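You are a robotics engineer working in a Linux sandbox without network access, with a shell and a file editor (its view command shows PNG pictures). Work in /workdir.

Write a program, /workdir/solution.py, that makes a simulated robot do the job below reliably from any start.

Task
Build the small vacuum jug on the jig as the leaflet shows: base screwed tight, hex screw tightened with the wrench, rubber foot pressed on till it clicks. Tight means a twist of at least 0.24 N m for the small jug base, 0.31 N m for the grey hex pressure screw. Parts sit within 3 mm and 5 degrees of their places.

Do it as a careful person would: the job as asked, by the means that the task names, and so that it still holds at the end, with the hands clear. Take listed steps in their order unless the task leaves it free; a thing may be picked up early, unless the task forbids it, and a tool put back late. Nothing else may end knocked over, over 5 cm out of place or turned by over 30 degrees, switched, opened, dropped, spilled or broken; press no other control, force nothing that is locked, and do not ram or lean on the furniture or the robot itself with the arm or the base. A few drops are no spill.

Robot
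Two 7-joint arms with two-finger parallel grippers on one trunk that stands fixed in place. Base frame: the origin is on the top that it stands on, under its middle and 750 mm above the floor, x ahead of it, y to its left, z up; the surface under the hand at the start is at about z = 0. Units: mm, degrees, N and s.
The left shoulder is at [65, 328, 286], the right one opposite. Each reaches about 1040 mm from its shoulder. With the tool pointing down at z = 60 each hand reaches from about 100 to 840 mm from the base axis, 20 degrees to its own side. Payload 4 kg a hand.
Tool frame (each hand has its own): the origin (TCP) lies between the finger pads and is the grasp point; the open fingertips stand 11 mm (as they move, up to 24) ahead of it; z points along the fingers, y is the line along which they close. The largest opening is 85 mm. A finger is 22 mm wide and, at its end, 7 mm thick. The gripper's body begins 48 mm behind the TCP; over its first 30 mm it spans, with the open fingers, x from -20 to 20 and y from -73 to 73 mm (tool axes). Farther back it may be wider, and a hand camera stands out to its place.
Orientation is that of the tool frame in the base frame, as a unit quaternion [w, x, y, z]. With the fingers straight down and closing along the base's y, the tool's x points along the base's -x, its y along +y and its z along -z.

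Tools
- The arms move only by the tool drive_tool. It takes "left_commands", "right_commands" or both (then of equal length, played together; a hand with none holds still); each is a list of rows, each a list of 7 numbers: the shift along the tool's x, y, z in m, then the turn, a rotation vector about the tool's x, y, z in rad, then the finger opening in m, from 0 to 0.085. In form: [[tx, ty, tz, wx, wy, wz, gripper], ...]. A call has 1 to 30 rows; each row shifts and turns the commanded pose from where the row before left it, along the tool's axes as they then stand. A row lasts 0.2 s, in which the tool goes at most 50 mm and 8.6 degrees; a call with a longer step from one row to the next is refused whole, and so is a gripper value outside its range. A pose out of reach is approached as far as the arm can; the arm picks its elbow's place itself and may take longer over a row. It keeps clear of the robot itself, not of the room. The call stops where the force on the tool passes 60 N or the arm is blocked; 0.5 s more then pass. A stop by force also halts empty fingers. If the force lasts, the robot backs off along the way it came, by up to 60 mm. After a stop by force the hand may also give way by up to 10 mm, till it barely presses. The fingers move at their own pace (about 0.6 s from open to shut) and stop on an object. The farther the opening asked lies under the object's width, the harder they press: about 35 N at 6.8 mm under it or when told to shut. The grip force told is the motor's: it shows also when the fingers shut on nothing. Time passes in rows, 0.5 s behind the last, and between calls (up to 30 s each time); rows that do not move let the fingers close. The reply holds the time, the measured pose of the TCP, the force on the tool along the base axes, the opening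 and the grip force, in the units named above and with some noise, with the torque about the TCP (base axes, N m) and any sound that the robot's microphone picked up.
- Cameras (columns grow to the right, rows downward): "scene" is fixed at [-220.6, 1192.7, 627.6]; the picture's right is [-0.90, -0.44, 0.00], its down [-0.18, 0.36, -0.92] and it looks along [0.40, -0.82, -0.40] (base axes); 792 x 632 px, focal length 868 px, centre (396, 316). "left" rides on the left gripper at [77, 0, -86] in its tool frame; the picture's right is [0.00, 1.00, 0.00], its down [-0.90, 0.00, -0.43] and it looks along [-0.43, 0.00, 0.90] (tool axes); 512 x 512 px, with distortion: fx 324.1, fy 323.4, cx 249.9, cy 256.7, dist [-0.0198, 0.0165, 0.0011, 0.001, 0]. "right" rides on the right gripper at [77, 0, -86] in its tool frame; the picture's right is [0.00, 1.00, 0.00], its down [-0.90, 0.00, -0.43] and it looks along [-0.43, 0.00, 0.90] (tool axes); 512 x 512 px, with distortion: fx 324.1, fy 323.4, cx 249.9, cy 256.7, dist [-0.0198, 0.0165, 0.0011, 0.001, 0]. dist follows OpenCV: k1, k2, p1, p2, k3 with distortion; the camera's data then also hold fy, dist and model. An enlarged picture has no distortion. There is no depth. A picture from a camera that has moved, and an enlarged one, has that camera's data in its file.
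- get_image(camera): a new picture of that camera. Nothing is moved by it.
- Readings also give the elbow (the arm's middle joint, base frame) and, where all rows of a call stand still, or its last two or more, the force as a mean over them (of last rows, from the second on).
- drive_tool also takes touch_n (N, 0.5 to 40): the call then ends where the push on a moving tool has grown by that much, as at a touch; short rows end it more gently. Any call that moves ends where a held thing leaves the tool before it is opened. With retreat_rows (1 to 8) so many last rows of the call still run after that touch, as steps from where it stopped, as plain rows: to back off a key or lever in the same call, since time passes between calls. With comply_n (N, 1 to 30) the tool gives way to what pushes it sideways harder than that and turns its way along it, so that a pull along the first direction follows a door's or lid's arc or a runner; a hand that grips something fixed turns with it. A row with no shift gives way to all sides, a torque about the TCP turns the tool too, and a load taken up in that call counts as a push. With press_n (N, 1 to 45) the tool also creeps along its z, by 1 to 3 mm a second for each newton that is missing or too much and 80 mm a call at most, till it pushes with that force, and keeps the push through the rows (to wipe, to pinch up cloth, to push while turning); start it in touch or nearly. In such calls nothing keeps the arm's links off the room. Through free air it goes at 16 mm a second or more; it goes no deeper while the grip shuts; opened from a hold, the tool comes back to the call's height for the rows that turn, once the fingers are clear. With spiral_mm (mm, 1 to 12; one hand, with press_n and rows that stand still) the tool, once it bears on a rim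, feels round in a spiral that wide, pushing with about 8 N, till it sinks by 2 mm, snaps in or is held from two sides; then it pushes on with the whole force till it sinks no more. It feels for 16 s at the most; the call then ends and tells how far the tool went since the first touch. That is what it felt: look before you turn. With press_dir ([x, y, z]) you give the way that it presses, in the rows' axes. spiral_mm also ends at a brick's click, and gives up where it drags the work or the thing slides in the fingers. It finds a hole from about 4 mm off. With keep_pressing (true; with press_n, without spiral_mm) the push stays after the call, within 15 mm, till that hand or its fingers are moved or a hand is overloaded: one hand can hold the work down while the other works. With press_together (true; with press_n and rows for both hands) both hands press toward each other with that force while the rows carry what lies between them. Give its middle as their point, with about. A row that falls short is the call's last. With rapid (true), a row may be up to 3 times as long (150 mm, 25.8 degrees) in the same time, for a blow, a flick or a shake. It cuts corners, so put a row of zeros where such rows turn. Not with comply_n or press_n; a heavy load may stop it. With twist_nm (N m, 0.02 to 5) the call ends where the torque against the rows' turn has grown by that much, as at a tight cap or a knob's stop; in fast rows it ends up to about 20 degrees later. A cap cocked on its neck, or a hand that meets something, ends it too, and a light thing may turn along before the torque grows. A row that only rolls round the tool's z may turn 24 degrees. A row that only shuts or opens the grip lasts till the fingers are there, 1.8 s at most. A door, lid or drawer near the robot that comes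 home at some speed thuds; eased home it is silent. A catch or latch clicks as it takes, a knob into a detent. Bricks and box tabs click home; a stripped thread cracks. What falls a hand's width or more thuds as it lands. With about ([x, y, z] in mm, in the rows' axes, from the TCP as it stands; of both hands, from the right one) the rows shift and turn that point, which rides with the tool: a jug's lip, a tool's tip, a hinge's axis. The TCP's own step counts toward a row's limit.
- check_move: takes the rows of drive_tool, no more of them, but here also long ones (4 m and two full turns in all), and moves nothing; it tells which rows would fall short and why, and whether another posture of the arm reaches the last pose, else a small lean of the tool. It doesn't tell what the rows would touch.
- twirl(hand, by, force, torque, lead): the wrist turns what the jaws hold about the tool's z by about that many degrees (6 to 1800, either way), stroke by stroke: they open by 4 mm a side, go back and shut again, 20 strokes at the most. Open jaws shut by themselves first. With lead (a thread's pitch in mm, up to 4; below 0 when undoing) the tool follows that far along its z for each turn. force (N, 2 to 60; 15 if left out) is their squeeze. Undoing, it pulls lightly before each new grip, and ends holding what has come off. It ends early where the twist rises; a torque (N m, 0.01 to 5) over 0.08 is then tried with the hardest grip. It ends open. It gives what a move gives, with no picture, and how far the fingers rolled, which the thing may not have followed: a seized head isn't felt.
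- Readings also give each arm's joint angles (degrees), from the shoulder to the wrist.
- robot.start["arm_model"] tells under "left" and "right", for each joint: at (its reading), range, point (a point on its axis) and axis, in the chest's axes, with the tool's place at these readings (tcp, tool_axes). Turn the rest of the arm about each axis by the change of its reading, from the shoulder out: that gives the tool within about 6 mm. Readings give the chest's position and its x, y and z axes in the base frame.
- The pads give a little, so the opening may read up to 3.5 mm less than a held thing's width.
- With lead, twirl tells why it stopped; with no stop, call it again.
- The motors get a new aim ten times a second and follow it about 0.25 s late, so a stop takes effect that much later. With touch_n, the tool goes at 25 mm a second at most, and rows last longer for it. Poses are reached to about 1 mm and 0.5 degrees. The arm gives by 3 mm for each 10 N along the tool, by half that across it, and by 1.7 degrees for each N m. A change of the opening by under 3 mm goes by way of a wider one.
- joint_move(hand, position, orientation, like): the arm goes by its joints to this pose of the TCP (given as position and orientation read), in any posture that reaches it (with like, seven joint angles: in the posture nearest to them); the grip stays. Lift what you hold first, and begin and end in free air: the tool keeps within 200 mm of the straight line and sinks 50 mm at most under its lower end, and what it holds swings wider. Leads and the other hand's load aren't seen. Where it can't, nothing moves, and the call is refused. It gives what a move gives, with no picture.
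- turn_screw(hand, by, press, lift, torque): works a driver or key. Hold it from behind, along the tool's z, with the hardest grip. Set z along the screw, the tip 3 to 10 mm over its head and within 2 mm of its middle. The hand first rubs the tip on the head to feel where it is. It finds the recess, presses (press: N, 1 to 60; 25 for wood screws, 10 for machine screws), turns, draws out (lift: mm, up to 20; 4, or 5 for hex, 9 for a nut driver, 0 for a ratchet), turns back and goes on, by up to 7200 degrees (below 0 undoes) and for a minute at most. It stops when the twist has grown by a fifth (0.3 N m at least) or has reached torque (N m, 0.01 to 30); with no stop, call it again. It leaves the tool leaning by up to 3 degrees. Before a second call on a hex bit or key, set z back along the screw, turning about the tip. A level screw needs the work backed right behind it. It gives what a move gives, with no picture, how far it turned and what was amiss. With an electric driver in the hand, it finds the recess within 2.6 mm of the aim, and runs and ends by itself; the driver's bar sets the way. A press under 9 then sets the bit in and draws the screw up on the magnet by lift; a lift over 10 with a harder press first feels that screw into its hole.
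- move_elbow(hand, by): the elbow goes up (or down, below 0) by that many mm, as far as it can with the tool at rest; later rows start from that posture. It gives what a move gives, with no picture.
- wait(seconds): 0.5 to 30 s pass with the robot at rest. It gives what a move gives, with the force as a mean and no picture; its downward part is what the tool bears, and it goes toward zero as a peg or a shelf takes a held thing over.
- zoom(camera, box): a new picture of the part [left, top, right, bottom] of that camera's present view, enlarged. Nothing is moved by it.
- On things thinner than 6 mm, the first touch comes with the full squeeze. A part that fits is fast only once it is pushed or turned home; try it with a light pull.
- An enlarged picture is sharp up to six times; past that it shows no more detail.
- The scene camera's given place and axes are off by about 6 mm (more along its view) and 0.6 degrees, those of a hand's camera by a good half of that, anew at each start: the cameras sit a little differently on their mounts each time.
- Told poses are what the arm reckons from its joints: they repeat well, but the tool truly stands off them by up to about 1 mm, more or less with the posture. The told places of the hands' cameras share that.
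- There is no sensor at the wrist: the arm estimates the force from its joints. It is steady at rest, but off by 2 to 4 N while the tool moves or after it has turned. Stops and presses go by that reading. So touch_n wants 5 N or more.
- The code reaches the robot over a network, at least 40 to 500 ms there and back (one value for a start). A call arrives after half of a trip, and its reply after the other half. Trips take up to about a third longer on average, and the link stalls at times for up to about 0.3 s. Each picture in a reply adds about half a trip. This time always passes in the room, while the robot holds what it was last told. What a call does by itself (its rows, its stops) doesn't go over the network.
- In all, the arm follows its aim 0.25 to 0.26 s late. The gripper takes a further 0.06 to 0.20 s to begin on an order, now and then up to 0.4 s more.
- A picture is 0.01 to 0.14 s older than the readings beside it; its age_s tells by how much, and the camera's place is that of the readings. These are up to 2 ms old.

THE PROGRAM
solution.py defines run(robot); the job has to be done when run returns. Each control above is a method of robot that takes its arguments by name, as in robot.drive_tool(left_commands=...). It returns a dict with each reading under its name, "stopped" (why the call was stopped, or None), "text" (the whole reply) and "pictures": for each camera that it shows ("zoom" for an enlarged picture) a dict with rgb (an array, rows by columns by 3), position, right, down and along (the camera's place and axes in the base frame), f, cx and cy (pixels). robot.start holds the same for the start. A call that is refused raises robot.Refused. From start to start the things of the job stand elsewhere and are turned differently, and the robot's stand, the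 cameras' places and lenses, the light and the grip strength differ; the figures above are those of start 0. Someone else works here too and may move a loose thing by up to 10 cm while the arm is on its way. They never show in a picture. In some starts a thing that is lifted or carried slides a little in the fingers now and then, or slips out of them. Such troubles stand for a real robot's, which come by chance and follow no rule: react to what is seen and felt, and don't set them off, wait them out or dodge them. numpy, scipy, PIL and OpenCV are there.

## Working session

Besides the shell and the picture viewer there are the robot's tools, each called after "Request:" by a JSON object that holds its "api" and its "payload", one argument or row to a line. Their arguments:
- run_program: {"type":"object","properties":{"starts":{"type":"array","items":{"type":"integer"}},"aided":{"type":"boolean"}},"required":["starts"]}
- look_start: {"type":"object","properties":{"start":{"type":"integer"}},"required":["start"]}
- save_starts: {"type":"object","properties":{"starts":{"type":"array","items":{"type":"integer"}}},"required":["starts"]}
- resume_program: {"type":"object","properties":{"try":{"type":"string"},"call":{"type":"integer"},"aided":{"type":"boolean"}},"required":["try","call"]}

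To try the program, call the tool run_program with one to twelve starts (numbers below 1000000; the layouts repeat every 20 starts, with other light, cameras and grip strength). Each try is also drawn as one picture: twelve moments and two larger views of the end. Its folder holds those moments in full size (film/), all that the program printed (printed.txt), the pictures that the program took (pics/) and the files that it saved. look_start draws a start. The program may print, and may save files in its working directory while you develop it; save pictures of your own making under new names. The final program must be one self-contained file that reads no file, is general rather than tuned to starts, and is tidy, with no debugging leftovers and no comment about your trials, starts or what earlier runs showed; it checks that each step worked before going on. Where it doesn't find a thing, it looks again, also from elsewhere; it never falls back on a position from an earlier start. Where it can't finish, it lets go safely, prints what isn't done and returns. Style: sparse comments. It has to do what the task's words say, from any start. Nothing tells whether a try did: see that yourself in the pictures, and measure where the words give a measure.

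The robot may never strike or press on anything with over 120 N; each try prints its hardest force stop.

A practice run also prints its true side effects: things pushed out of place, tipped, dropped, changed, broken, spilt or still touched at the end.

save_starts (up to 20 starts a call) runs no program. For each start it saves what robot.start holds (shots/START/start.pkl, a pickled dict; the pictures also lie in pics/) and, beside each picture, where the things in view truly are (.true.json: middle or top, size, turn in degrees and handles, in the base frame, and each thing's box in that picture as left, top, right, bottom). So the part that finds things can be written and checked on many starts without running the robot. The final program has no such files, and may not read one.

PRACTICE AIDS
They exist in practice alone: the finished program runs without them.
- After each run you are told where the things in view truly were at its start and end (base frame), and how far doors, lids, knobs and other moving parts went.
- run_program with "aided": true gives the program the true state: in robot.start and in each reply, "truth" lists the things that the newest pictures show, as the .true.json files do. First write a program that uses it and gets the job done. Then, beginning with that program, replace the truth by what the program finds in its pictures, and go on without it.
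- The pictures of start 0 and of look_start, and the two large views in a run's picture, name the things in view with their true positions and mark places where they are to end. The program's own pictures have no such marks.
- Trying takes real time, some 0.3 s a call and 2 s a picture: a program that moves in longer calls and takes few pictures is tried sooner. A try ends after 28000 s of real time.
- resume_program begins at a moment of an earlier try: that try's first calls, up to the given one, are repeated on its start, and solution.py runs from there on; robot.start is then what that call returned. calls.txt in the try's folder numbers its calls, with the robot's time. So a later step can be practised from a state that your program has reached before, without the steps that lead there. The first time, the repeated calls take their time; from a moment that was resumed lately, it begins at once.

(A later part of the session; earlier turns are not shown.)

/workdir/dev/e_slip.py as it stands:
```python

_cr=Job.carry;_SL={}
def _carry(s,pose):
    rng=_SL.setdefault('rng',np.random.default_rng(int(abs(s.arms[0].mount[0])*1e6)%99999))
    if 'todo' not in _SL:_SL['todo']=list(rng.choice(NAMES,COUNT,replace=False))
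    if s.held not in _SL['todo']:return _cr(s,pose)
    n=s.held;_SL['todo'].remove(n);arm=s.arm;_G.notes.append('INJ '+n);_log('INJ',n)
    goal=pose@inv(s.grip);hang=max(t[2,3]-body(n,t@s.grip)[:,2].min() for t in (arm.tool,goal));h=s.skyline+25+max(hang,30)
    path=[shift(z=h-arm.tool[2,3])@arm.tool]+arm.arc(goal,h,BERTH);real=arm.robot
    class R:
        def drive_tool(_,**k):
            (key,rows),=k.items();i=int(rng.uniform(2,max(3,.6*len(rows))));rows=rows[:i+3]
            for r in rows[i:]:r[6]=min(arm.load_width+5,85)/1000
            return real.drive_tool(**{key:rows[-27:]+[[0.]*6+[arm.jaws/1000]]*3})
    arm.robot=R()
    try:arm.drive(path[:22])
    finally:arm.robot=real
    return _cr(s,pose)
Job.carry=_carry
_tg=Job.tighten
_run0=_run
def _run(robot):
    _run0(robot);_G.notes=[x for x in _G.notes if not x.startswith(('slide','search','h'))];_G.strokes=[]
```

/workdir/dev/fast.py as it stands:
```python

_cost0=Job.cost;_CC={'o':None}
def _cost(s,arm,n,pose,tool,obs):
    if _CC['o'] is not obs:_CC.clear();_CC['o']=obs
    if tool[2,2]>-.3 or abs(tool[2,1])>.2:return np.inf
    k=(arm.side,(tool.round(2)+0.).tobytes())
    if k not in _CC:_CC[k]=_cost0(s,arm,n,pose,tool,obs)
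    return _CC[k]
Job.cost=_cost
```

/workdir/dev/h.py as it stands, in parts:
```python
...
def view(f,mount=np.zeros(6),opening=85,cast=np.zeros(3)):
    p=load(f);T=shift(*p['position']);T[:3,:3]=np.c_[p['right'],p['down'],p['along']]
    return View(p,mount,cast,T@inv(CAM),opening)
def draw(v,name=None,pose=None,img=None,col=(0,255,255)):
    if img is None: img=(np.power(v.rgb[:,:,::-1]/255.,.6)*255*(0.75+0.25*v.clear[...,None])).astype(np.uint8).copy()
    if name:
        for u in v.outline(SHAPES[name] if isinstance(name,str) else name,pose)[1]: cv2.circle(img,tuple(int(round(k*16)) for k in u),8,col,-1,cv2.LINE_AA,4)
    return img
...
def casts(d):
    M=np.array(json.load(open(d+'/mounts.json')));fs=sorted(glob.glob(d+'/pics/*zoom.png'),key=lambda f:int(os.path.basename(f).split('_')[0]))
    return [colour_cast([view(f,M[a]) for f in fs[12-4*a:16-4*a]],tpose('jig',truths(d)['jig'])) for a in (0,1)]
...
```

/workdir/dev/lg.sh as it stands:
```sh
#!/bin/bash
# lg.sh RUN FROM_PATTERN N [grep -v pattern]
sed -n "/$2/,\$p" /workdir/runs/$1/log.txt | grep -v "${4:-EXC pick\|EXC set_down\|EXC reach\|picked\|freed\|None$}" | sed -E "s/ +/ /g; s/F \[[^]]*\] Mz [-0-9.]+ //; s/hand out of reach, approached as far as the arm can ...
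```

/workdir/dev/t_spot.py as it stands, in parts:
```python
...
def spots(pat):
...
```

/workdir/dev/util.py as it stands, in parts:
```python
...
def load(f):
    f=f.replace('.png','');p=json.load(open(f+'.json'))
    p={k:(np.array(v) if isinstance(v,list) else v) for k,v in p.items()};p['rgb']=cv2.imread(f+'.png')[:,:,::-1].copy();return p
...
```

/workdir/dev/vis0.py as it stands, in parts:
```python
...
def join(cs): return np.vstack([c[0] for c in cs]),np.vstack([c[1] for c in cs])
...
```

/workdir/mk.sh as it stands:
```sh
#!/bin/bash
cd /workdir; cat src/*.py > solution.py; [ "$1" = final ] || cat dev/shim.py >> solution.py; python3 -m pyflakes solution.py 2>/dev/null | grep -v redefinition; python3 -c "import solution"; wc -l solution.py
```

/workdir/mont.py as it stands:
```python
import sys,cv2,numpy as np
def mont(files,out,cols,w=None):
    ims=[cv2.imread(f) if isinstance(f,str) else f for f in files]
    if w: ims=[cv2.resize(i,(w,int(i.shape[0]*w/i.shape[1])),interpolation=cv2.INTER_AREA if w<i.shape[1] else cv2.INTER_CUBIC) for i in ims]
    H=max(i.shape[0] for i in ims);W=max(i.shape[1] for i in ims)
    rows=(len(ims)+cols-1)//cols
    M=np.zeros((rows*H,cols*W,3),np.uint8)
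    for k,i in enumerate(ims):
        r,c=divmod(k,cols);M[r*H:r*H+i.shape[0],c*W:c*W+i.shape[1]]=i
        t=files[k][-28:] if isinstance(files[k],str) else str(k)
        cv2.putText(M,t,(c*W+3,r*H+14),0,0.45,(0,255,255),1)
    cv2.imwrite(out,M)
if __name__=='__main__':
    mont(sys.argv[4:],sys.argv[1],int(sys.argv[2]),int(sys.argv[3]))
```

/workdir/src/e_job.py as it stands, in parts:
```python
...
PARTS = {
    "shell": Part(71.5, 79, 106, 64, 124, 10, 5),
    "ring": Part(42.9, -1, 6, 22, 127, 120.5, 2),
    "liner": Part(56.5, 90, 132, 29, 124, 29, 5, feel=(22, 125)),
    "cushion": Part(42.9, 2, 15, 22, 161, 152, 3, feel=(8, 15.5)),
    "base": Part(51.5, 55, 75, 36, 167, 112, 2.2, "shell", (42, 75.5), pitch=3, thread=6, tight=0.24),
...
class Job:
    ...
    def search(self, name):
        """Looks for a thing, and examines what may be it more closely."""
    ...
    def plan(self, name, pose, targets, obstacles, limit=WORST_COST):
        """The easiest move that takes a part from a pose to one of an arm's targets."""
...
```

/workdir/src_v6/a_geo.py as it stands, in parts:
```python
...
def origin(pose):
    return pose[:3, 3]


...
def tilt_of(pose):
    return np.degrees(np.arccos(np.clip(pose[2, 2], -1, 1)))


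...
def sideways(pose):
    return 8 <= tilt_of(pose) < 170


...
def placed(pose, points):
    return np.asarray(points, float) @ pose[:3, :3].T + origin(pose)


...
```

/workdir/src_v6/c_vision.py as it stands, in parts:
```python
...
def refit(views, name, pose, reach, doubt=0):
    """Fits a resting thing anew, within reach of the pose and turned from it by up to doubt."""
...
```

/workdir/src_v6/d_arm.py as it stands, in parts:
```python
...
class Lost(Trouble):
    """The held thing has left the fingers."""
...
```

```bash
cd /workdir && ./mk.sh && (echo "NAMES=['wrench'];COUNT=1"; cat dev/e_slip.py) >> solution.py && python3 -c "import solution" && tail -3 solution.py
```

```text
1510 solution.py
_run0=_run
def _run(robot):
    _run0(robot);_G.notes=[x for x in _G.notes if not x.startswith(('slide','search','h'))];_G.strokes=[]
```

Request:
{"api": "run_program", "payload": {
  "starts": [298,283,285,280,284],
  "aided": true
}}

```text
start 298: the program ran to its end; ended at 1103 s after 527 calls; force stops 0; side effects: sj wrench was dropped, not set down; picture: runs/048_start298/film.png
truly, at the start (base frame, mm): small jug shell middle [321.0, 221.0, 53.0], turned -140.0 degrees; small seal ring middle [285.0, 486.0, 37.0], turned -90.0 degrees; small glass liner middle [187.0, 286.0, 66.0], turned -157.0 degrees; small jug base middle [118.0, 4.0, 38.0], turned 171.0 degrees; grey hex pressure screw middle [19.0, -84.0, 11.0], turned -160.0 degrees; grey rubber foot middle [321.0, -328.0, 11.0], turned -28.0 degrees; bench socket wrench middle [354.0, -123.0, 36.0], turned -72.0 degrees; leaflet middle [519.0, 140.0, 133.0], turned -90.0 degrees; box of rubber feet middle [545.0, -320.0, 35.0], turned -94.0 degrees
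truly, at the end (base frame, mm): small jug shell middle [224.0, 152.0, 63.0], turned -92.0 degrees; small seal ring middle [225.0, 139.0, 26.0], turned -167.0 degrees; small glass liner middle [225.0, 140.0, 95.0], turned 177.0 degrees; small jug base middle [224.0, 140.0, 144.0], turned 147.0 degrees; grey rubber foot middle [224.0, 140.0, 185.0], turned -7.0 degrees; box of cushions middle [555.0, 610.0, 30.0], turned -85.0 degrees; box of rubber feet middle [545.0, -320.0, 35.0], turned -94.0 degrees
Trying again: a part slipped out of the fingers.
Trying again: a part slipped out of the fingers.
The jug is built.
elbow 370 cpu 63 ['INJ wrench', 'via wrench 95>95', 'via wrench 95>0']

start 283: the program ran to its end; ended at 1428 s after 656 calls; force stops 0; side effects: sj wrench was dropped, not set down; picture: runs/048_start283/film.png
truly, at the start (base frame, mm): small jug shell middle [253.0, 354.0, 53.0], turned -90.0 degrees; small seal ring middle [385.0, 286.0, 37.0], turned -90.0 degrees; small glass liner middle [211.0, 210.0, 66.0], turned 41.0 degrees; red rubber cushion middle [272.0, 120.0, 7.0], turned -142.0 degrees; small jug base middle [162.0, -69.0, 38.0], turned 111.0 degrees; grey hex pressure screw middle [235.0, -334.0, 11.0], turned -90.0 degrees; grey rubber foot middle [136.0, -214.0, 11.0], turned -34.0 degrees; leaflet middle [553.0, -28.0, 133.0], turned -91.0 degrees; bench socket wrench middle [369.0, -277.0, 36.0], turned -108.0 degrees; box of cushions middle [655.0, 410.0, 30.0], turned -85.0 degrees
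truly, at the end (base frame, mm): small jug shell middle [325.0, -49.0, 63.0], turned -92.0 degrees; small seal ring middle [325.0, -61.0, 26.0], turned -132.0 degrees; red rubber cushion middle [325.0, -61.0, 159.0], turned -167.0 degrees; small jug base middle [324.0, -61.0, 144.0], turned 89.0 degrees; grey rubber foot middle [324.0, -60.0, 185.0], turned -34.0 degrees; bench socket wrench middle [370.0, -278.0, 36.0], turned 72.0 degrees
Trying again: a part slipped out of the fingers.
Trying again: a part slipped out of the fingers.
Trying again: a part slipped out of the fingers.
Trying again: a part slipped out of the fingers.
The jug is built.
elbow 498 cpu 102 ['INJ wrench', 'via wrench 95>95', 'via wrench 95>0', 'via wrench 95>0', 'via wrench 95>95', 'via wrench 95>95', 'moved wrench 5', 'via wrench 95>95', 'via wrench 95>0']

start 285: the program ran to its end; ended at 2561 s after 749 calls; force stops 0; side effects: sj shell is still touched; picture: runs/048_start285/film.png
truly, at the start (base frame, mm): small jug shell middle [152.0, 97.0, 53.0], turned 150.0 degrees; small seal ring middle [385.0, 286.0, 37.0], turned -90.0 degrees; small glass liner middle [358.0, 112.0, 66.0], turned 72.0 degrees; red rubber cushion middle [217.0, 1.0, 7.0], turned 174.0 degrees; small jug base middle [201.0, -240.0, 38.0], turned 109.0 degrees; grey hex pressure screw middle [198.0, -445.0, 11.0], turned -151.0 degrees; grey rubber foot middle [199.0, -86.0, 11.0], turned -27.0 degrees; leaflet middle [566.0, -76.0, 133.0], turned -85.0 degrees; bench socket wrench middle [334.0, -274.0, 36.0], turned -98.0 degrees
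truly, at the end (base frame, mm): small jug shell middle [27.0, 78.0, 37.0], turned 81.0 degrees; small seal ring middle [385.0, 286.0, 37.0], turned -90.0 degrees; small glass liner middle [358.0, 112.0, 66.0], turned 72.0 degrees; red rubber cushion middle [217.0, 1.0, 7.0], turned 174.0 degrees; small jug base middle [201.0, -240.0, 38.0], turned 109.0 degrees; grey hex pressure screw middle [198.0, -445.0, 11.0], turned -151.0 degrees; grey rubber foot middle [199.0, -86.0, 11.0], turned -27.0 degrees; bench socket wrench middle [334.0, -274.0, 36.0], turned -98.0 degrees
Trying again: a part slipped out of the fingers.
Trying again: the shell could not be picked up.
Trying again: the shell could not be picked up.
e "solution.py", line 1436, in g
    try: r=f(s,*a,**k)
           ~^^^^^^^^^^
  File "solution.py", line 623, in drive
    reply = self.robot.drive_tool(**{f"{self.side}_commands": rows[first:first + 30]}, **options)
  File "solution.py", line 1417, in f
    if _tm.process_time()-_G.t0>700: raise RuntimeError('cpu')
                                     ^^^^^^^^^^^^^^^^^^^^^^^^^
RuntimeError: cpu

elbow 474 cpu 723 ['slide shell [-148  -77  174   83]', 'search shell', 'via shell 83>0', 'search shell', 'via shell 83>0', 'search shell', 'via shell 83>0', 'search shell', 'via shell 83>0', 'search shell', 'via shell 83>0', 'search shell', 'via shell 83>83', 'search shell', 'via shell 83>0', 'search shell', 'via shell 83>83', 'search shell', 'via shell 83>83', 'search shell', 'via shell 83>83', 'search shell', 'via shell 83>83', 'search shell', 'via shell 83>83', 'search shell', 'via shell 83>0', 'search shell', 'via shell 83>0', 'search shell', 'via shell 83>83', 'search shell', 'via shell 83>83', 'search shell', 'via shell 83>83', 'search shell', 'via shell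 83>0', 'search shell', 'via shell 83>0', 'search shell', 'via shell 83>0', 'search shell', 'via shell 83>0', 'search shell', 'via shell 83>83', 'search shell', 'via shell 83>0', 'search shell', 'via shell 83>0', 'search shell', 'via shell 83>83', 'search shell', 'via shell 83>83']

start 280: the program ran to its end; ended at 1811 s after 864 calls; force stops 0; side effects: none; picture: runs/048_start280/film.png
truly, at the start (base frame, mm): small jug shell middle [295.0, 240.0, 53.0], turned 17.0 degrees; small seal ring middle [385.0, 486.0, 37.0], turned -90.0 degrees; small glass liner middle [378.0, 275.0, 29.0], turned -174.0 degrees; red rubber cushion middle [485.0, 370.0, 7.0], turned 145.0 degrees; small jug base middle [294.0, -4.0, 38.0], turned -98.0 degrees; grey hex pressure screw middle [272.0, -89.0, 11.0], turned 160.0 degrees; grey rubber foot middle [397.0, -298.0, 11.0], turned -42.0 degrees; bench socket wrench middle [448.0, -107.0, 36.0], turned -91.0 degrees; leaflet middle [593.0, 79.0, 133.0], turned -89.0 degrees
truly, at the end (base frame, mm): small jug shell middle [324.0, 152.0, 63.0], turned -92.0 degrees; small seal ring middle [324.0, 140.0, 26.0], turned -154.0 degrees; small glass liner middle [324.0, 140.0, 95.0], turned 115.0 degrees; red rubber cushion middle [324.0, 141.0, 159.0], turned 96.0 degrees; small jug base middle [324.0, 140.0, 144.0], turned -78.0 degrees; grey rubber foot middle [324.0, 140.0, 185.0], turned 18.0 degrees
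Trying again: a part slipped out of the fingers.
Trying again: a part slipped out of the fingers.
Trying again: a part slipped out of the fingers.
Trying again: a part slipped out of the fingers.
Trying again: a part slipped out of the fingers.
Trying again: a part slipped out of the fingers.
The jug is built.
elbow 356 cpu 165 ['via liner 90>90', 'via liner 90>0', 'moved base 47', 'moved base 14', 'moved base 28', 'INJ wrench', 'via wrench 95>95', 'via wrench 95>0', 'moved wrench 4', 'via wrench 95>0', 'via wrench 150>95', 'via wrench 95>0', 'via wrench 95>0', 'via wrench 95>0', 'via wrench 95>95', 'via wrench 95>0', 'via wrench 95>0', 'via wrench 95>95', 'via wrench 95>0', 'via wrench 95>0']

start 284: the program ran to its end; ended at 1270 s after 633 calls; force stops 0; side effects: none; picture: runs/048_start284/film.png
truly, at the start (base frame, mm): small jug shell middle [69.0, 197.0, 53.0], turned 111.0 degrees; small seal ring middle [335.0, 336.0, 37.0], turned -90.0 degrees; small glass liner middle [366.0, -168.0, 66.0], turned -135.0 degrees; red rubber cushion middle [338.0, 151.0, 7.0], turned -83.0 degrees; small jug base middle [128.0, 2.0, 38.0], turned 41.0 degrees; grey hex pressure screw middle [163.0, -271.0, 11.0], turned -172.0 degrees; grey rubber foot middle [332.0, -464.0, 11.0], turned -140.0 degrees; leaflet middle [569.0, -10.0, 133.0], turned -90.0 degrees; bench socket wrench middle [241.0, -231.0, 36.0], turned -83.0 degrees; box of rubber feet middle [595.0, -470.0, 35.0], turned -94.0 degrees
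truly, at the end (base frame, mm): small jug shell middle [275.0, 2.0, 63.0], turned -92.0 degrees; small glass liner middle [274.0, -10.0, 95.0], turned 54.0 degrees; small jug base middle [274.0, -10.0, 144.0], turned 56.0 degrees; grey rubber foot middle [274.0, -10.0, 185.0], turned -64.0 degrees; bench socket wrench middle [241.0, -233.0, 36.0], turned -83.0 degrees; box of rubber feet middle [595.0, -470.0, 35.0], turned -94.0 degrees
Trying again: a part slipped out of the fingers.
Trying again: a part slipped out of the fingers.
Trying again: a part slipped out of the fingers.
The jug is built.
elbow 455 cpu 64 ['via liner 90>0', 'INJ wrench']
```

```bash
cd /workdir; for r in 280 283; do echo == $r; dev/lg.sh 048_start$r "INJ wrench" 75 "EXC pick\|EXC set_down\|EXC reach\|picked\|freed\|None$\|touch\|spot wrench\|stroke\|sight\|twist" | cut -c1-170; done
```

```text
== 280
[342 689s] INJ wrench
[343 692s] SLIDE wrench [-60 44 233 95] tool [439 -82 273]
[343 692s] ! ['heard: thud'] [439, -82, 273] op 26 Twre[483, -144, 21] y-90 t95 z-15
[343 692s] EXC drive Lost('a part slipped out of the fingers') 
[359 717s] plan wrench 8 right pick [ 23 472 37 -24 0] place [ 35 400 37 23 0] [ 327 -116 23] y60 t95
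[365 738s] took wrench op 37 [ 24 40 1 100 0 41 -23] Twre[485, -143, 45] y-91 t95 z20
[367 742s] SLIDE wrench [ 0 -0 2 -5] tool [385 -95 256]
[373 760s] set [ 327 -116 23] y60 t95 ['Twre[344, -81, 21] y-30 t95 z-10']
[388 783s] plan wrench 15 left pick [-30 449 33 -89 -38] place [-33 483 55 60 57] [220 -60 0] y-60 t0
[395 811s] MOVED wrench [ 1 4 -1] Twre[345, -77, 20] y-29 t95 z-4 tool [353 -62 113]
[395 811s] EXC take ('wrench',) Blocked('the left hand did not get where it was sent') 
[411 839s] plan wrench 19 left pick [-31 446 34 92 35] place [-101 522 54 101 -60] [ 240 -180 0] y90 t0
[419 868s] took wrench op 36 [ 13 49 -28 106 -28 31 -68] Twre[348, -71, 45] y-29 t95 z20
[429 895s] set [ 240 -180 0] y90 t0 ['Twre[238, -179, 36] y-90 t0 z0']
[429 895s] plan wrench 3 left pick [-70 540 54 -19 0] place [-35 326 229 0 0] [324 139 175] y-214 t0
[436 915s] took wrench op 36 [ 46 54 -47 84 42 61 -12] Twre[239, -179, 61] y-90 t0 z26
[437 918s] SLIDE wrench [-51 -90 216 142] tool [ 238 -180 269]
[437 918s] ! ['heard: thud'] [238, -180, 269] op 26 Twre[329, -129, 34] y-48 t142 z-11
[437 918s] EXC drive Lost('a part slipped out of the fingers') 
[456 949s] plan wrench 10 left pick [-50 519 60 -87 -16] place [-35 460 31 65 39] [276 -27 23] y-150 t95
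[463 979s] took wrench op 42 [ 26 52 -45 88 23 50 66] Twre[332, -123, 57] y-48 t149 z15
[464 980s] SLIDE wrench [-29 -4 230 -54] tool [ 326 -126 279]
[464 980s] ! ['heard: thud'] [326, -126, 279] op 32 Twre[306, -149, 21] y-45 t95 z-9
[464 980s] EXC drive Lost('a part slipped out of the fingers') 
[481 1008s] plan wrench 16 left pick [-39 513 33 -95 -38] place [-33 478 55 61 57] [220 -60 0] y-60 t0
[487 1034s] EXC take ('wrench',) Blocked('the left hand did not get where it was sent') 
[502 1060s] plan wrench 21 left pick [-41 512 34 85 35] place [ -40 549 54 -106 -60] [ 240 -180 0] y-60 t0
[509 1089s] took wrench op 36 [ 18 57 -40 92 -3 40 -84] Twre[306, -145, 45] y-46 t95 z20
[511 1097s] SLIDE wrench [ 1 0 3 -74] tool [ 340 -130 273]
[514 1105s] SLIDE wrench [-101 8 229 74] tool [ 255 -171 244]
[514 1105s] ! ['heard: thud, thud', 'r2: the held thing left the tool'] [255, -171, 244] op 26 Twre[108, -254, 20] y129 t95 z-4
[514 1105s] EXC drive Lost('a part slipped out of the fingers') 
[535 1136s] plan wrench 15 left pick [-64 495 33 -76 -38] place [-32 473 55 62 57] [220 -60 0] y-60 t0
[540 1162s] EXC take ('wrench',) Blocked('the left hand did not get where it was sent') 
[558 1196s] plan wrench 31 left pick [-66 499 34 105 35] place [ -40 563 54 -109 -60] [ 240 -180 0] y-60 t0
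[558 1196s] plan wrench 9 right pick [ 45 286 34 -6 35] place [ 35 401 34 -5 35] [ 183 -212 23] y30 t95
[564 1218s] took wrench op 36 [ 31 38 -18 137 8 42 -18] Twre[109, -251, 46] y129 t95 z21
[574 1240s] set [ 183 -212 23] y30 t95 ['Twre[217, -195, 20] y120 t95 z-4']
[588 1261s] plan wrench 17 left pick [-50 536 33 -99 -38] place [-32 473 55 62 57] [220 -60 0] y-60 t0
[593 1283s] plan wrench 17 left pick [-50 541 33 -99 -38] place [-32 473 55 62 57] [220 -60 0] y-60 t0
[598 1296s] EXC take ('wrench',) Blocked('the left hand did not get where it was sent') 
[614 1326s] plan wrench 30 left pick [-52 535 34 82 35] place [ -41 565 54 -109 -60] [ 240 -180 0] y-60 t0
[614 1326s] plan wrench 4 right pick [ 37 309 36 -7 16] place [ 45 301 36 15 16] [ 207 -236 23] y60 t95
[620 1347s] took wrench op 36 [ 27 30 -13 131 7 36 -16] Twre[219, -192, 45] y120 t95 z21
[624 1361s] SLIDE wrench [-11 0 41 0] tool [ 234 -191 74]
[624 1361s] EXC drive Lost('a part slipped out of the fingers') 
[641 1385s] plan wrench 14 left pick [-54 452 33 -64 -38] place [-32 470 55 62 57] [220 -60 0] y-60 t0
[649 1416s] ! ['r4: the held thing left the tool'] [226, -208, 58] op 26 Twre[217, -226, 21] y151 t95 z-4
[649 1416s] EXC drive Lost('a part slipped out of the fingers') 
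[649 1416s] EXC take ('wrench',) Lost('a part slipped out of the fingers') 
[667 1445s] plan wrench 14 left pick [-55 447 33 -62 -38] place [-30 435 55 68 57] [220 -60 0] y-60 t0
[674 1475s] took wrench op 36 [ 28 55 -42 104 -4 13 72] Twre[217, -224, 45] y151 t95 z21
[676 1484s] SLIDE wrench [ -0 0 3 -85] tool [219 16 272]
[686 1508s] set [220 -60 0] y-60 t0 ['Twre[218, -62, 36] y-52 t0 z0']
[686 1508s] plan wrench 2 left pick [-67 421 54 7 0] place [-35 326 229 0 0] [324 139 175] y-34 t0
[690 1519s] plan wrench 2 left pick [-68 422 54 16 0] place [-35 326 229 0 0] [324 139 175] y-34 t0
[697 1533s] took wrench op 36 [ 59 34 -13 109 12 38 -27] Twre[217, -63, 60] y-52 t0 z24
[700 1536s] inhand wrench [267 118 221] y-34 t0 [24, 24, 17, 14, 23, 20, 13, 7, 9, 7, 7, 6, 5, 6] used [ 0 1 0 -1 -0] Twre[267, 119, 257] y-35 t0 z221 z# 145
[705 1545s] lowered wrench True [-0 0 -0] Twre[324, 140, 211] y-35 t1 z174
[805 1690s] plan wrench 3 right pick [ 60 537 229 52 0] place [ 30 448 54 59 0] [ 448 -105 0] y89 t0
[815 1718s] took wrench op 36 [ 48 36 -25 69 14 78 43] Twre[324, 140, 211] y114 t0 z176
[823 1737s] set [ 448 -105 0] y89 t0 ['Twre[448, -108, 36] y90 t0 z0']
[831 1750s] top screw 166 Tscr[324, 140, 178] y114 t0 z167
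[831 1750s] plan foot 3 right pick [ 5 339 21 -5 0] place [ 60 540 195 -0 0] [324 141 174] y60 t0
[838 1769s] took foot op 57 [ 7 31 2 126 -2 22 -3] Tfoo[397, -297, 36] y-42 t0 z25
[843 1776s] inhand foot [298 94 219] y60 t0 [48, 49, 14, 14, 49, 26, 15, 14, 11] used [-0 -0 -0 -0 -0] Tfoo[298, 94, 230] y18 t0 z219 z# 156
[848 1784s] lowered foot True [ 0 0 -0] Tfoo[324, 140, 185] y18 t0 z174
[855 1794s] top foot 174 Tfoo[324, 140, 185] y18 t0 z174
[857 1796s] ! ['heard: snap'] [323, 141, 241] op 20 
[859 1801s] top foot 174 Tfoo[324, 140, 185] y18 t0 z174
== 283
[283 615s] INJ wrench
[284 618s] SLIDE wrench [ -9 73 233 95] tool [ 359 -237 272]
[284 618s] ! ['heard: thud'] [359, -237, 272] op 26 Twre[423, -278, 21] y-68 t95 z-4
[284 618s] EXC drive Lost('a part slipped out of the fingers') 
[300 646s] plan wrench 59 right pick [ 12 559 34 8 35] place [ 103 530 54 -104 -60] [220 180 0] y90 t0
[300 646s] plan wrench 0 right pick [ 8 375 37 13 0] place [-16 403 37 -13 0] [ 403 -427 23] y-30 t95
[310 678s] took wrench op 36 [ -1 32 -13 119 13 30 0] Twre[423, -279, 45] y-68 t95 z20
[319 702s] set [ 403 -427 23] y-30 t95 ['Twre[437, -449, 20] y-120 t95 z-4']
[333 726s] plan wrench 22 right pick [-21 588 34 -8 35] place [ 103 524 54 -103 -60] [220 180 0] y90 t0
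[339 746s] took wrench op 36 [-20 56 4 74 -7 84 -4] Twre[437, -450, 44] y-120 t95 z20
[340 748s] SLIDE wrench [122 -1 175 0] tool [ 453 -458 250]
[340 748s] ! ['r6: the held thing left the tool'] [453, -458, 250] op 26 Twre[439, -450, 21] y-120 t95 z-4
[340 748s] EXC drive Lost('a part slipped out of the fingers') 
[343 752s] ! ['right (row 1: joint 6 at its end ; short by 12 mm and 1 degrees)'] [477, -472, 291] op 48 
[344 754s] ! ['right (row 1: joint 6 at its end ; short by 4 mm and 1 degrees)'] [478, -473, 295] op 84 
[357 776s] plan wrench 22 right pick [-21 591 34 -8 35] place [ 103 524 54 -103 -60] [220 180 0] y90 t0
[363 796s] took wrench op 36 [-23 57 -2 74 -4 84 -7] Twre[439, -450, 44] y-120 t95 z20
[364 800s] SLIDE wrench [197 -8 150 0] tool [ 455 -460 273]
[364 800s] ! ['heard: thud', 'r6: the held thing left the tool'] [455, -460, 273] op 26 Twre[508, -480, 21] y-110 t95 z-8
[364 800s] EXC drive Lost('a part slipped out of the fingers') 
[366 803s] ! ['right (row 3: joint 6 at its end ; short by 10 mm and 0 degrees)'] [469, -468, 297] op 48 
[367 804s] ! ['right (row 1: joint 6 at its end ; short by 11 mm and 0 degrees)'] [468, -468, 301] op 48 
[380 825s] plan wrench 1 right pick [-18 461 37 -1 0] place [-19 437 37 -70 -0] [ 460 -524 23] y90 t95
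[386 847s] took wrench op 36 [-22 39 -5 102 5 39 -6] Twre[507, -480, 45] y-110 t95 z10
[394 870s] set [ 460 -524 23] y90 t95 ['Twre[461, -490, 21] y-180 t95 z-15']
[407 891s] plan wrench 1 right pick [-20 427 37 -69 0] place [-21 362 37 -69 0] [ 360 -504 23] y90 t95
[413 913s] MOVED wrench [-5 1 -1] Twre[460, -489, 20] y179 t95 z-4 tool [ 459 -479 37]
[414 915s] took wrench op 36 [-16 36 7 109 -7 36 -63] Twre[460, -490, 44] y179 t95 z20
[423 937s] set [ 360 -504 23] y90 t95 ['Twre[356, -468, 21] y179 t95 z-15']
[438 961s] plan wrench 2 right pick [-23 321 37 -68 0] place [ 18 292 37 -49 0] [ 356 -292 23] y150 t95
[444 984s] took wrench op 36 [-16 28 10 129 -11 24 -57] Twre[356, -468, 45] y178 t95 z20
[452 1007s] set [ 356 -292 23] y150 t95 ['Twre[323, -276, 20] y-121 t95 z-4']
[465 1029s] plan wrench 15 left pick [-80 505 33 50 -38] place [-11 365 55 41 57] [180 120 0] y-60 t0
[475 1061s] took wrench op 36 [ 70 52 -18 94 85 41 -118] Twre[320, -275, 44] y-121 t95 z19
[486 1091s] set [180 120 0] y-60 t0 ['Twre[180, 121, 36] y-60 t0 z0']
[486 1091s] plan wrench 2 right pick [ 75 465 54 44 0] place [ 45 377 229 -0 0] [324 -60 175] y-134 t0
[495 1119s] took wrench op 36 [ 59 40 -24 100 22 45 25] Twre[178, 120, 61] y-60 t0 z25
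[496 1120s] SLIDE wrench [-0 0 5 0] tool [178 118 272]
[498 1123s] inhand wrench [ 335 -122 222] y-135 t0 [18, 20, 14, 10, 35, 34, 35, 20, 15, 11, 13, 6, 7, 6] used [ 2 -0 -6 -1 0] Twre[335, -122, 252] y-135 t0 z216 z# 91
[506 1136s] lowered wrench True [-0 -0 0] Twre[324, -61, 212] y-134 t2 z173
[583 1277s] plan wrench 2 right pick [ 45 376 229 -27 0] place [ 9 313 54 62 0] [ 368 -277 0] y72 t0
[592 1303s] took wrench op 36 [ 15 16 -38 101 11 66 -39] Twre[324, -59, 236] y18 t0 z200
[593 1304s] SLIDE wrench [-0 0 43 0] tool [323 -60 273]
[593 1304s] EXC drive Lost('a part slipped out of the fingers') 
[598 1308s] plan wrench 2 right pick [ 45 376 229 -26 0] place [ 9 313 54 62 0] [ 368 -277 0] y72 t0
[603 1317s] took wrench op 36 [ 15 16 -39 101 11 66 -38] Twre[324, -60, 236] y19 t0 z200
[612 1340s] set [ 368 -277 0] y72 t0 ['Twre[370, -278, 36] y72 t0 z0']
[619 1352s] top screw 166 Tscr[325, -60, 178] y139 t0 z167
[619 1352s] plan foot 4 left pick [-82 549 21 22 0] place [-55 472 195 -4 0] [325 -61 174] y-0 t0
[629 1382s] took foot op 57 [ 59 58 -45 82 44 59 -54] Tfoo[137, -215, 36] y-34 t0 z25
[633 1387s] inhand foot [297 -14 218] y-0 t0 [47, 52, 2, 7, 52, 28, 16, 13, 10] used [-0 -0 -0 -0 -0] Tfoo[298, -13, 229] y-34 t0 z218 z# 104
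[638 1396s] lowered foot True [ 0 0 -0] Tfoo[325, -60, 185] y-34 t0 z174
[645 1407s] top foot 174 Tfoo[324, -60, 185] y-34 t0 z174
[647 1408s] ! ['heard: snap'] [323, -61, 241] op 20 
[649 1414s] top foot 173 Tfoo[324, -60, 185] y-34 t0 z174
```

```bash
cd /workdir && dev/lg.sh 048_start285 "plan shell" 22 "EXC pick\|EXC set_down\|EXC reach\|picked\|freed\|None$\|spot shell 340" | cut -c1-190
```

```text
[45 120s] plan shell 3 right pick [ 79 440 94 -79 0] place [ 45 378 104 74 0] [325 -60 10] y0 t0
[53 154s] sight shell True 0.37 [142 102 0] y-120 t0 d [ 0 -0 0 0] Tshe[152, 97, 53] y150 t0 z0 z# 16
[56 163s] took shell op 70 [ 54 37 -39 102 29 51 -105] Tshe[152, 96, 78] y149 t0 z25
[58 167s] SLIDE shell [-147 -77 174 83] tool [187 64 255]
[58 167s] ! ['heard: thud', 'r7: the held thing left the tool'] [187, 64, 255] op 61 Tshe[33, 70, 38] y81 t83 z-23
[58 167s] EXC drive Lost('a part slipped out of the fingers') 
[58 167s] EXC place_shell Lost('a part slipped out of the fingers') 
[74 207s] spot shell 35 [87 69 25] y167 t83 ['17t83', '17t83', '17t83', '14t83'] Tshe[33, 70, 38] y81 t83 z-23 # 10
[74 207s] plan shell 55 right pick [118 519 41 49 35] place [ 48 460 101 93 -48] [180 160 0] y-240 t0
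[78 242s] ! ["right (row 8: the arm would meet the robot's body; short by 24 mm and 1 degrees)"] [79, 6, 204] op 83 
[79 243s] ! ["right (row 2: the arm would meet the robot's body; short by 28 mm and 3 degrees)"] [55, 29, 200] op 83 
[81 246s] ! ["right (row 1: the arm would meet the robot's body; short by 16 mm and 0 degrees)"] [62, 12, 290] op 83 
[101 303s] spot shell 35 [87 69 25] y167 t83 ['17t83', '17t83', '17t83', '14t83'] Tshe[33, 70, 38] y81 t83 z-23 # 12
[101 303s] plan shell 57 left pick [-140 315 41 -52 35] place [ 20 419 101 -88 -48] [540 260 0] y-90 t0
[110 353s] ! ["left (row 16: the arm would meet the robot's body; short by 4 mm and 0 degrees)"] [-9, 90, 65] op 85 
[111 354s] ! ["left (row 1: the arm would meet the robot's body; short by 5 mm and 0 degrees)"] [-9, 90, 65] op 85 
[111 354s] EXC take ('shell',) Blocked('the left hand did not get where it was sent') 
[128 400s] spot shell 35 [87 69 25] y167 t83 ['17t83', '17t83', '17t83', '14t83'] Tshe[33, 70, 38] y80 t83 z-23 # 14
[128 400s] plan shell 61 right pick [ 115 506 41 -128 -30] place [ 46 462 100 -84 53] [180 160 0] y-240 t0
[131 438s] ! ["right (row 14: the arm would meet the robot's body; short by 23 mm and 0 degrees)"] [88, -89, 194] op 83 
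[132 439s] ! ["right (row 1: the arm would meet the robot's body; short by 34 mm and 0 degrees)"] [88, -89, 194] op 83 
[154 497s] spot shell 35 [87 69 25] y167 t83 ['17t83', '17t83', '17t83', '17t83'] Tshe[33, 70, 38] y80 t83 z-23 # 16
```

```bash
cd /workdir && grep -B3 "EXC take ('wrench',) Blocked" runs/048_start280/log.txt | grep -v "EXC" | cut -c1-200; echo; dev/lg.sh 048_start298 "INJ wrench" 22 "EXC pick\|EXC set_down\|EXC reach\|picked\|freed\|None$\|touch\|spot wrench\|stroke\|twist" | cut -c1-170;echo; dev/lg.sh 048_start284 "INJ wrench" 16 "EXC pick\|EXC set_down\|EXC reach\|picked\|freed\|None$\|touch\|spot wrench\|stroke\|twist" | cut -c1-170; sed -n '/^\[64[1-9] /p' runs/048_start280/log.txt | cut -c1-200
```

```text
[395 811s]     MOVED wrench [ 1.0  4.0 -1.0] Twre[345, -77, 20] y-29 t95 z-4 tool [353.9 -62.0 113.9]
[395 811s]     ! ['r17: touch'] [357.5, -58.8, 42.1] F [1.0, -1.3, -2.3] Mz -0.28 op 50.5 
--
[481 1008s]   plan wrench 16.2 left pick [-39.7 513.8  33.6 -95.5 -38.0] place [-33.0 478.9  55.5  61.1  57.0] [220.0 -60.0   0.0] y-60.0 t0
[487 1034s]     ! ['r17: touch'] [324.8, -129.8, 41.9] F [-1.2, 0.3, -1.6] Mz 0.08 op 50.5 
--
[535 1136s]   plan wrench 15.7 left pick [-64.7 495.7  33.6 -76.1 -38.0] place [-32.6 473.5  55.5  62.0  57.0] [220.0 -60.0   0.0] y-60.0 t0
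[540 1162s]     ! ['r17: touch'] [129.5, -237.0, 44.2] F [-0.7, 1.7, 0.2] Mz -0.02 op 50.0 
--
[593 1283s]   plan wrench 17.2 left pick [-50.3 541.0  33.6 -99.9 -38.0] place [-32.6 473.2  55.5  62.1  57.0] [220.0 -60.0   0.0] y-60.0 t0
[598 1296s]     ! ['r17: touch'] [240.1, -181.8, 42.2] F [-0.5, -0.3, -1.0] Mz -0.02 op 50.0 

[295 621s] INJ wrench
[296 624s] SLIDE wrench [-33 65 233 95] tool [343 -95 273]
[296 624s] ! ['heard: thud'] [343, -95, 273] op 26 Twre[415, -113, 21] y-62 t95 z-8
[296 624s] EXC drive Lost('a part slipped out of the fingers') 
[311 652s] plan wrench 1 right pick [ 31 426 37 -3 0] place [ 52 332 37 -22 0] [223 -92 23] y30 t95
[318 675s] took wrench op 36 [ 29 36 -3 109 3 35 -5] Twre[416, -114, 44] y-62 t95 z19
[319 676s] SLIDE wrench [ 49 -4 217 -2] tool [ 424 -109 256]
[319 676s] ! ['heard: thud'] [424, -109, 256] op 26 Twre[457, -87, 21] y-58 t93 z-7
[319 676s] EXC drive Lost('a part slipped out of the fingers') 
[333 701s] plan wrench 26 left pick [-67 573 33 99 -38] place [-22 367 55 87 57] [280 -60 0] y-30 t0
[342 737s] took wrench op 36 [ 48 63 -39 78 73 82 -140] Twre[455, -90, 44] y-59 t95 z19
[352 765s] set [280 -60 0] y-30 t0 ['Twre[279, -61, 36] y-26 t0 z0']
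[352 765s] plan wrench 2 left pick [-60 447 54 30 0] place [-48 250 229 0 0] [225 141 175] y-48 t0
[360 793s] sight wrench True 0.25 [280 -60 0] y-25 t0 d [ 0 -0 0 4] Twre[279, -61, 36] y-26 t0 z0 z# 55
[363 801s] took wrench op 35 [ 40 40 -31 103 28 45 -60] Twre[278, -61, 61] y-26 t0 z25
[365 805s] SLIDE wrench [0 0 5 0] tool [163 134 274]
[367 806s] inhand wrench [164 134 222] y-48 t0 [21, 21, 13, 9, 31, 30, 28, 21, 9, 9, 10, 9, 9, 9] used [ 2 -0 -5 -0 0] Twre[164, 135, 254] y-49 t0 z217 z# 56
[368 806s] sight screw True 0.53 [224 140 169] y-108 t0 d [ 0 0 0 -0] Tscr[224, 140, 181] y71 t0 z170 z# 57
[372 815s] lowered wrench True [ 0 0 -0] Twre[224, 140, 212] y-49 t1 z174
[378 821s] sight wrench True 0.27 [224 141 175] y-48 t0 d [-0 -0 0 0] Twre[224, 140, 211] y-49 t0 z176 z# 58
[391 847s] sight wrench True 0.34 [223 140 175] y-168 t0 d [-1 -0 0 0] Twre[224, 140, 211] y-168 t0 z175 z# 59
[404 874s] sight wrench True 0.33 [223 140 175] y11 t0 d [-0 0 0 0] Twre[224, 140, 211] y11 t0 z175 z# 60

[413 848s] INJ wrench
[414 851s] SLIDE wrench [ 28 1 218 0] tool [ 239 -200 273]
[414 851s] ! ['heard: thud'] [239, -200, 273] op 25 Twre[242, -227, 36] y-92 t0 z0
[414 851s] EXC drive Lost('a part slipped out of the fingers') 
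[434 888s] plan wrench 3 left pick [-72 586 54 -20 0] place [-57 402 229 0 0] [275 -10 175] y-237 t0
[441 912s] sight wrench True 0.22 [ 242 -228 0] y88 t0 d [ 1 -0 0 0] Twre[242, -227, 36] y-92 t0 z0 z# 57
[444 919s] took wrench op 36 [ 56 55 -34 72 31 62 0] Twre[241, -227, 61] y-92 t0 z25
[446 923s] SLIDE wrench [ 0 -0 4 0] tool [214 -8 276]
[447 923s] inhand wrench [213 -8 222] y-237 t0 [16, 19, 14, 9, 28, 27, 15, 14, 10, 7, 5, 7, 6, 7] used [ 1 0 -5 -0 0] Twre[213, -7, 254] y-57 t0 z218 z# 58
[448 923s] sight screw True 0.50 [275 -12 169] y-237 t0 d [ 0 -0 0 0] Tscr[275, -11, 180] y-58 t0 z169 z# 59
[458 941s] lowered wrench True [-0 0 -1] Twre[275, -11, 211] y-58 t0 z175
[464 947s] sight wrench True 0.27 [276 -11 175] y-237 t0 d [ 0 -1 0 0] Twre[275, -11, 211] y-58 t0 z175 z# 60
[477 973s] sight wrench True 0.32 [275 -11 175] y2 t0 d [-0 0 0 0] Twre[275, -11, 211] y-177 t0 z175 z# 61
[490 1001s] sight wrench True 0.31 [274 -11 175] y-177 t0 d [-0 0 0 0] Twre[275, -11, 211] y3 t0 z175 z# 62
[503 1030s] sight wrench True 0.31 [274 -11 175] y3 t0 d [-0 0 0 0] Twre[274, -11, 211] y-177 t0 z175 z# 63
[534 1074s] sight wrench True 0.33 [274 -11 175] y-107 t0 d [-0 -0 0 13] Twre[274, -10, 211] y72 t0 z176 z# 64
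[641 1385s]   spot wrench 35 [ 199.9 -256.4   23.8] y60.9 t95 ['14t95', '14t95', '14t95', '4t150'] Twre[217, -226, 21] y151 t95 z-4 # 35
[641 1385s]   plan wrench 14.5 left pick [-54.9 452.7  33.6 -64.2 -38.0] place [-32.4 470.8  55.5  62.5  57.0] [220.0 -60.0   0.0] y-60.0 t0
[649 1416s]    ! ['r4: the held thing left the tool'] [226.6, -208.6, 58.9] F [0.1, 0.9, 0.4] Mz -0.21 op 26.0 Twre[217, -226, 21] y151 t95 z-4
[649 1416s]   EXC drive  Lost('a part slipped out of the fingers') 
[649 1416s]  EXC take ('wrench',) Lost('a part slipped out of the fingers') 
[649 1416s] EXC pick ('wrench',) Lost('a part slipped out of the fingers') 
```

```bash
cd /workdir && python3 - <<'EOF'
import glob,re,collections
st=collections.defaultdict(list)
for f in sorted(glob.glob('runs/0[34]*/log.txt')):
    if int(f[5:8])<32: continue
    L=open(f).read().split('\n');plan=None;tilt=None
    for i,l in enumerate(L):
        m=re.search(r'plan wrench [\d.]+ (\w+) pick \[([^\]]*)\] place \[([^\]]*)\].* t(\d+)$',l)
        if m: plan=(round(float(m[2].split()[-1])),round(float(m[2].split()[2])),m[4]);continue
        if plan and plan[1]<45:
            if "EXC take ('wrench',) Blocked" in l: st[plan[0]].append('B'+f[14:-8]);plan=None
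            elif 'Lost(' in l: st[plan[0]].append('L'+f[14:-8]);plan=None
            elif re.search(r'\]\s+set ',l): st[plan[0]].append('.');plan=None
for k in sorted(st):print(k,' '.join(st[k]))
EOF
```

```text
-38 . . B1 . . B280 B280 B280 B280 L280 . . .
0 . . . . . . L251 . . . . . . . . . . B278 . . . . . . . . . . . . . . L298
16 L280
25 B63
35 L63 . . B1 . . . . . . . L280 . L283 L283
```

```bash
cd /workdir && cat > dev/t_lie.py <<'EOF'
exec(open('/workdir/dev/h.py').read())
d=sys.argv[1];S=pickle.load(open(d+'/spots.pkl','rb'));M=np.array(json.load(open(d+'/mounts.json')))
fs=sorted(glob.glob(d+'/pics/*zoom.png'),key=lambda f:int(os.path.basename(f).split('_')[0]));ims=[]
for i,s in enumerate(S):
    if s['a'] and s['a'][1]==35 and s['found'] is not None and sideways(s['found']) and s['views'][-1]['zoom']+1<len(fs):
        f=fs[s['views'][-1]['zoom']+1];p=load(f);n=s['name'];pose=s['found'];t=s['true']
        if norm(np.array(p['position'])-origin(pose))>330 or p['position'][2]>300:continue
        call=int(os.path.basename(f).split('_')[0]);side=[l for l in open(d+'/calls.txt') if 'zoom' in l][s['views'][-1]['zoom']+1];a=int('right' in side)
        v=view(f,M[a],85,casts(d)[a]);q,sc=refit([v],n,pose,6);h=PARTS[n].height/2
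        e=lambda P:((placed(P,[0,0,h])-t['centre'])@np.c_[pose[:3,2],np.cross([0,0,1],pose[:3,2])]).round(1)
        print(d[5:],i,n,a,f'look {np.degrees(np.arccos(-p["along"][2])):.0f} t{tilt_of(pose):.0f} search',e(pose),'close',e(q),f'{sc:.2f}')
        ims.append(draw(v,n,q,draw(v,n,pose),(0,0,255)))
if ims:cv2.imwrite('/workdir/v/a.png',np.vstack([np.hstack((ims+[0*ims[0]]*6)[k:k+3]) for k in (0,3)]))
EOF
grep -m2 zoom runs/048_start280/calls.txt; python3 dev/t_lie.py runs/048_start283; python3 dev/t_lie.py runs/048_start298;  python3 dev/t_lie.py runs/048_start280
```

```text
7 25.3 s zoom
10 28.6 s zoom
048_start283 10 wrench 0 look 25 t95 search [-0.9 -0.3] close [-0.1 -2.9] 0.12
048_start283 12 wrench 0 look 61 t95 search [-1.2 -0.3] close [-6.7 -3.1] 0.09
048_start283 14 wrench 0 look 61 t95 search [-0.1 -0.6] close [-3.2 -3.4] 0.14
048_start283 16 wrench 0 look 26 t95 search [0.6 0.3] close [1.5 2.8] 0.16
048_start283 18 wrench 0 look 25 t95 search [0.2 1.1] close [0.5 3.3] 0.20
048_start283 20 wrench 0 look 25 t95 search [-0.3  1.2] close [-0.2  3.6] 0.21
048_start283 22 wrench 0 look 13 t95 search [-0.2  0.4] close [0.4 1.7] 0.24
048_start298 10 wrench 0 look 25 t95 search [0.8 0.2] close [1.7 1. ] 0.17
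048_start298 12 wrench 0 look 12 t95 search [-1.3 -1.1] close [-1.5 -0.8] 0.29
048_start280 11 liner 0 look 61 t90 search [-0.4  0.3] close [0.5 0.2] 0.25
048_start280 15 wrench 0 look 26 t95 search [0.2 2.2] close [ 4.3 -0.5] 0.21
048_start280 17 wrench 0 look 12 t95 search [1.3 1. ] close [6.3 0.2] 0.22
048_start280 19 wrench 0 look 60 t95 search [1.7 0.9] close [1.4 0. ] 0.13
048_start280 21 wrench 0 look 9 t150 search [0.3 0.5] close [-0.5  0. ] 0.16
048_start280 23 wrench 0 look 13 t95 search [1.1 1.9] close [6.8 0.5] 0.20
048_start280 25 wrench 0 look 60 t95 search [1.1 2.7] close [1.7 0.3] 0.13
048_start280 27 wrench 0 look 12 t95 search [1.  2.1] close [6.4 0.1] 0.18
048_start280 29 wrench 0 look 60 t95 search [1.5 2. ] close [9.8 3.5] 0.11
048_start280 31 wrench 0 look 12 t95 search [0.3 3.2] close [6.1 0.7] 0.24
048_start280 33 wrench 0 look 42 t95 search [-0.   2.3] close [-3.7 -1.6] 0.10
048_start280 35 wrench 0 look 12 t95 search [1.  0.1] close [-1.2  0.2] 0.19
048_start280 37 wrench 0 look 13 t95 search [1.8 0.9] close [-0.1  0.5] 0.22
```

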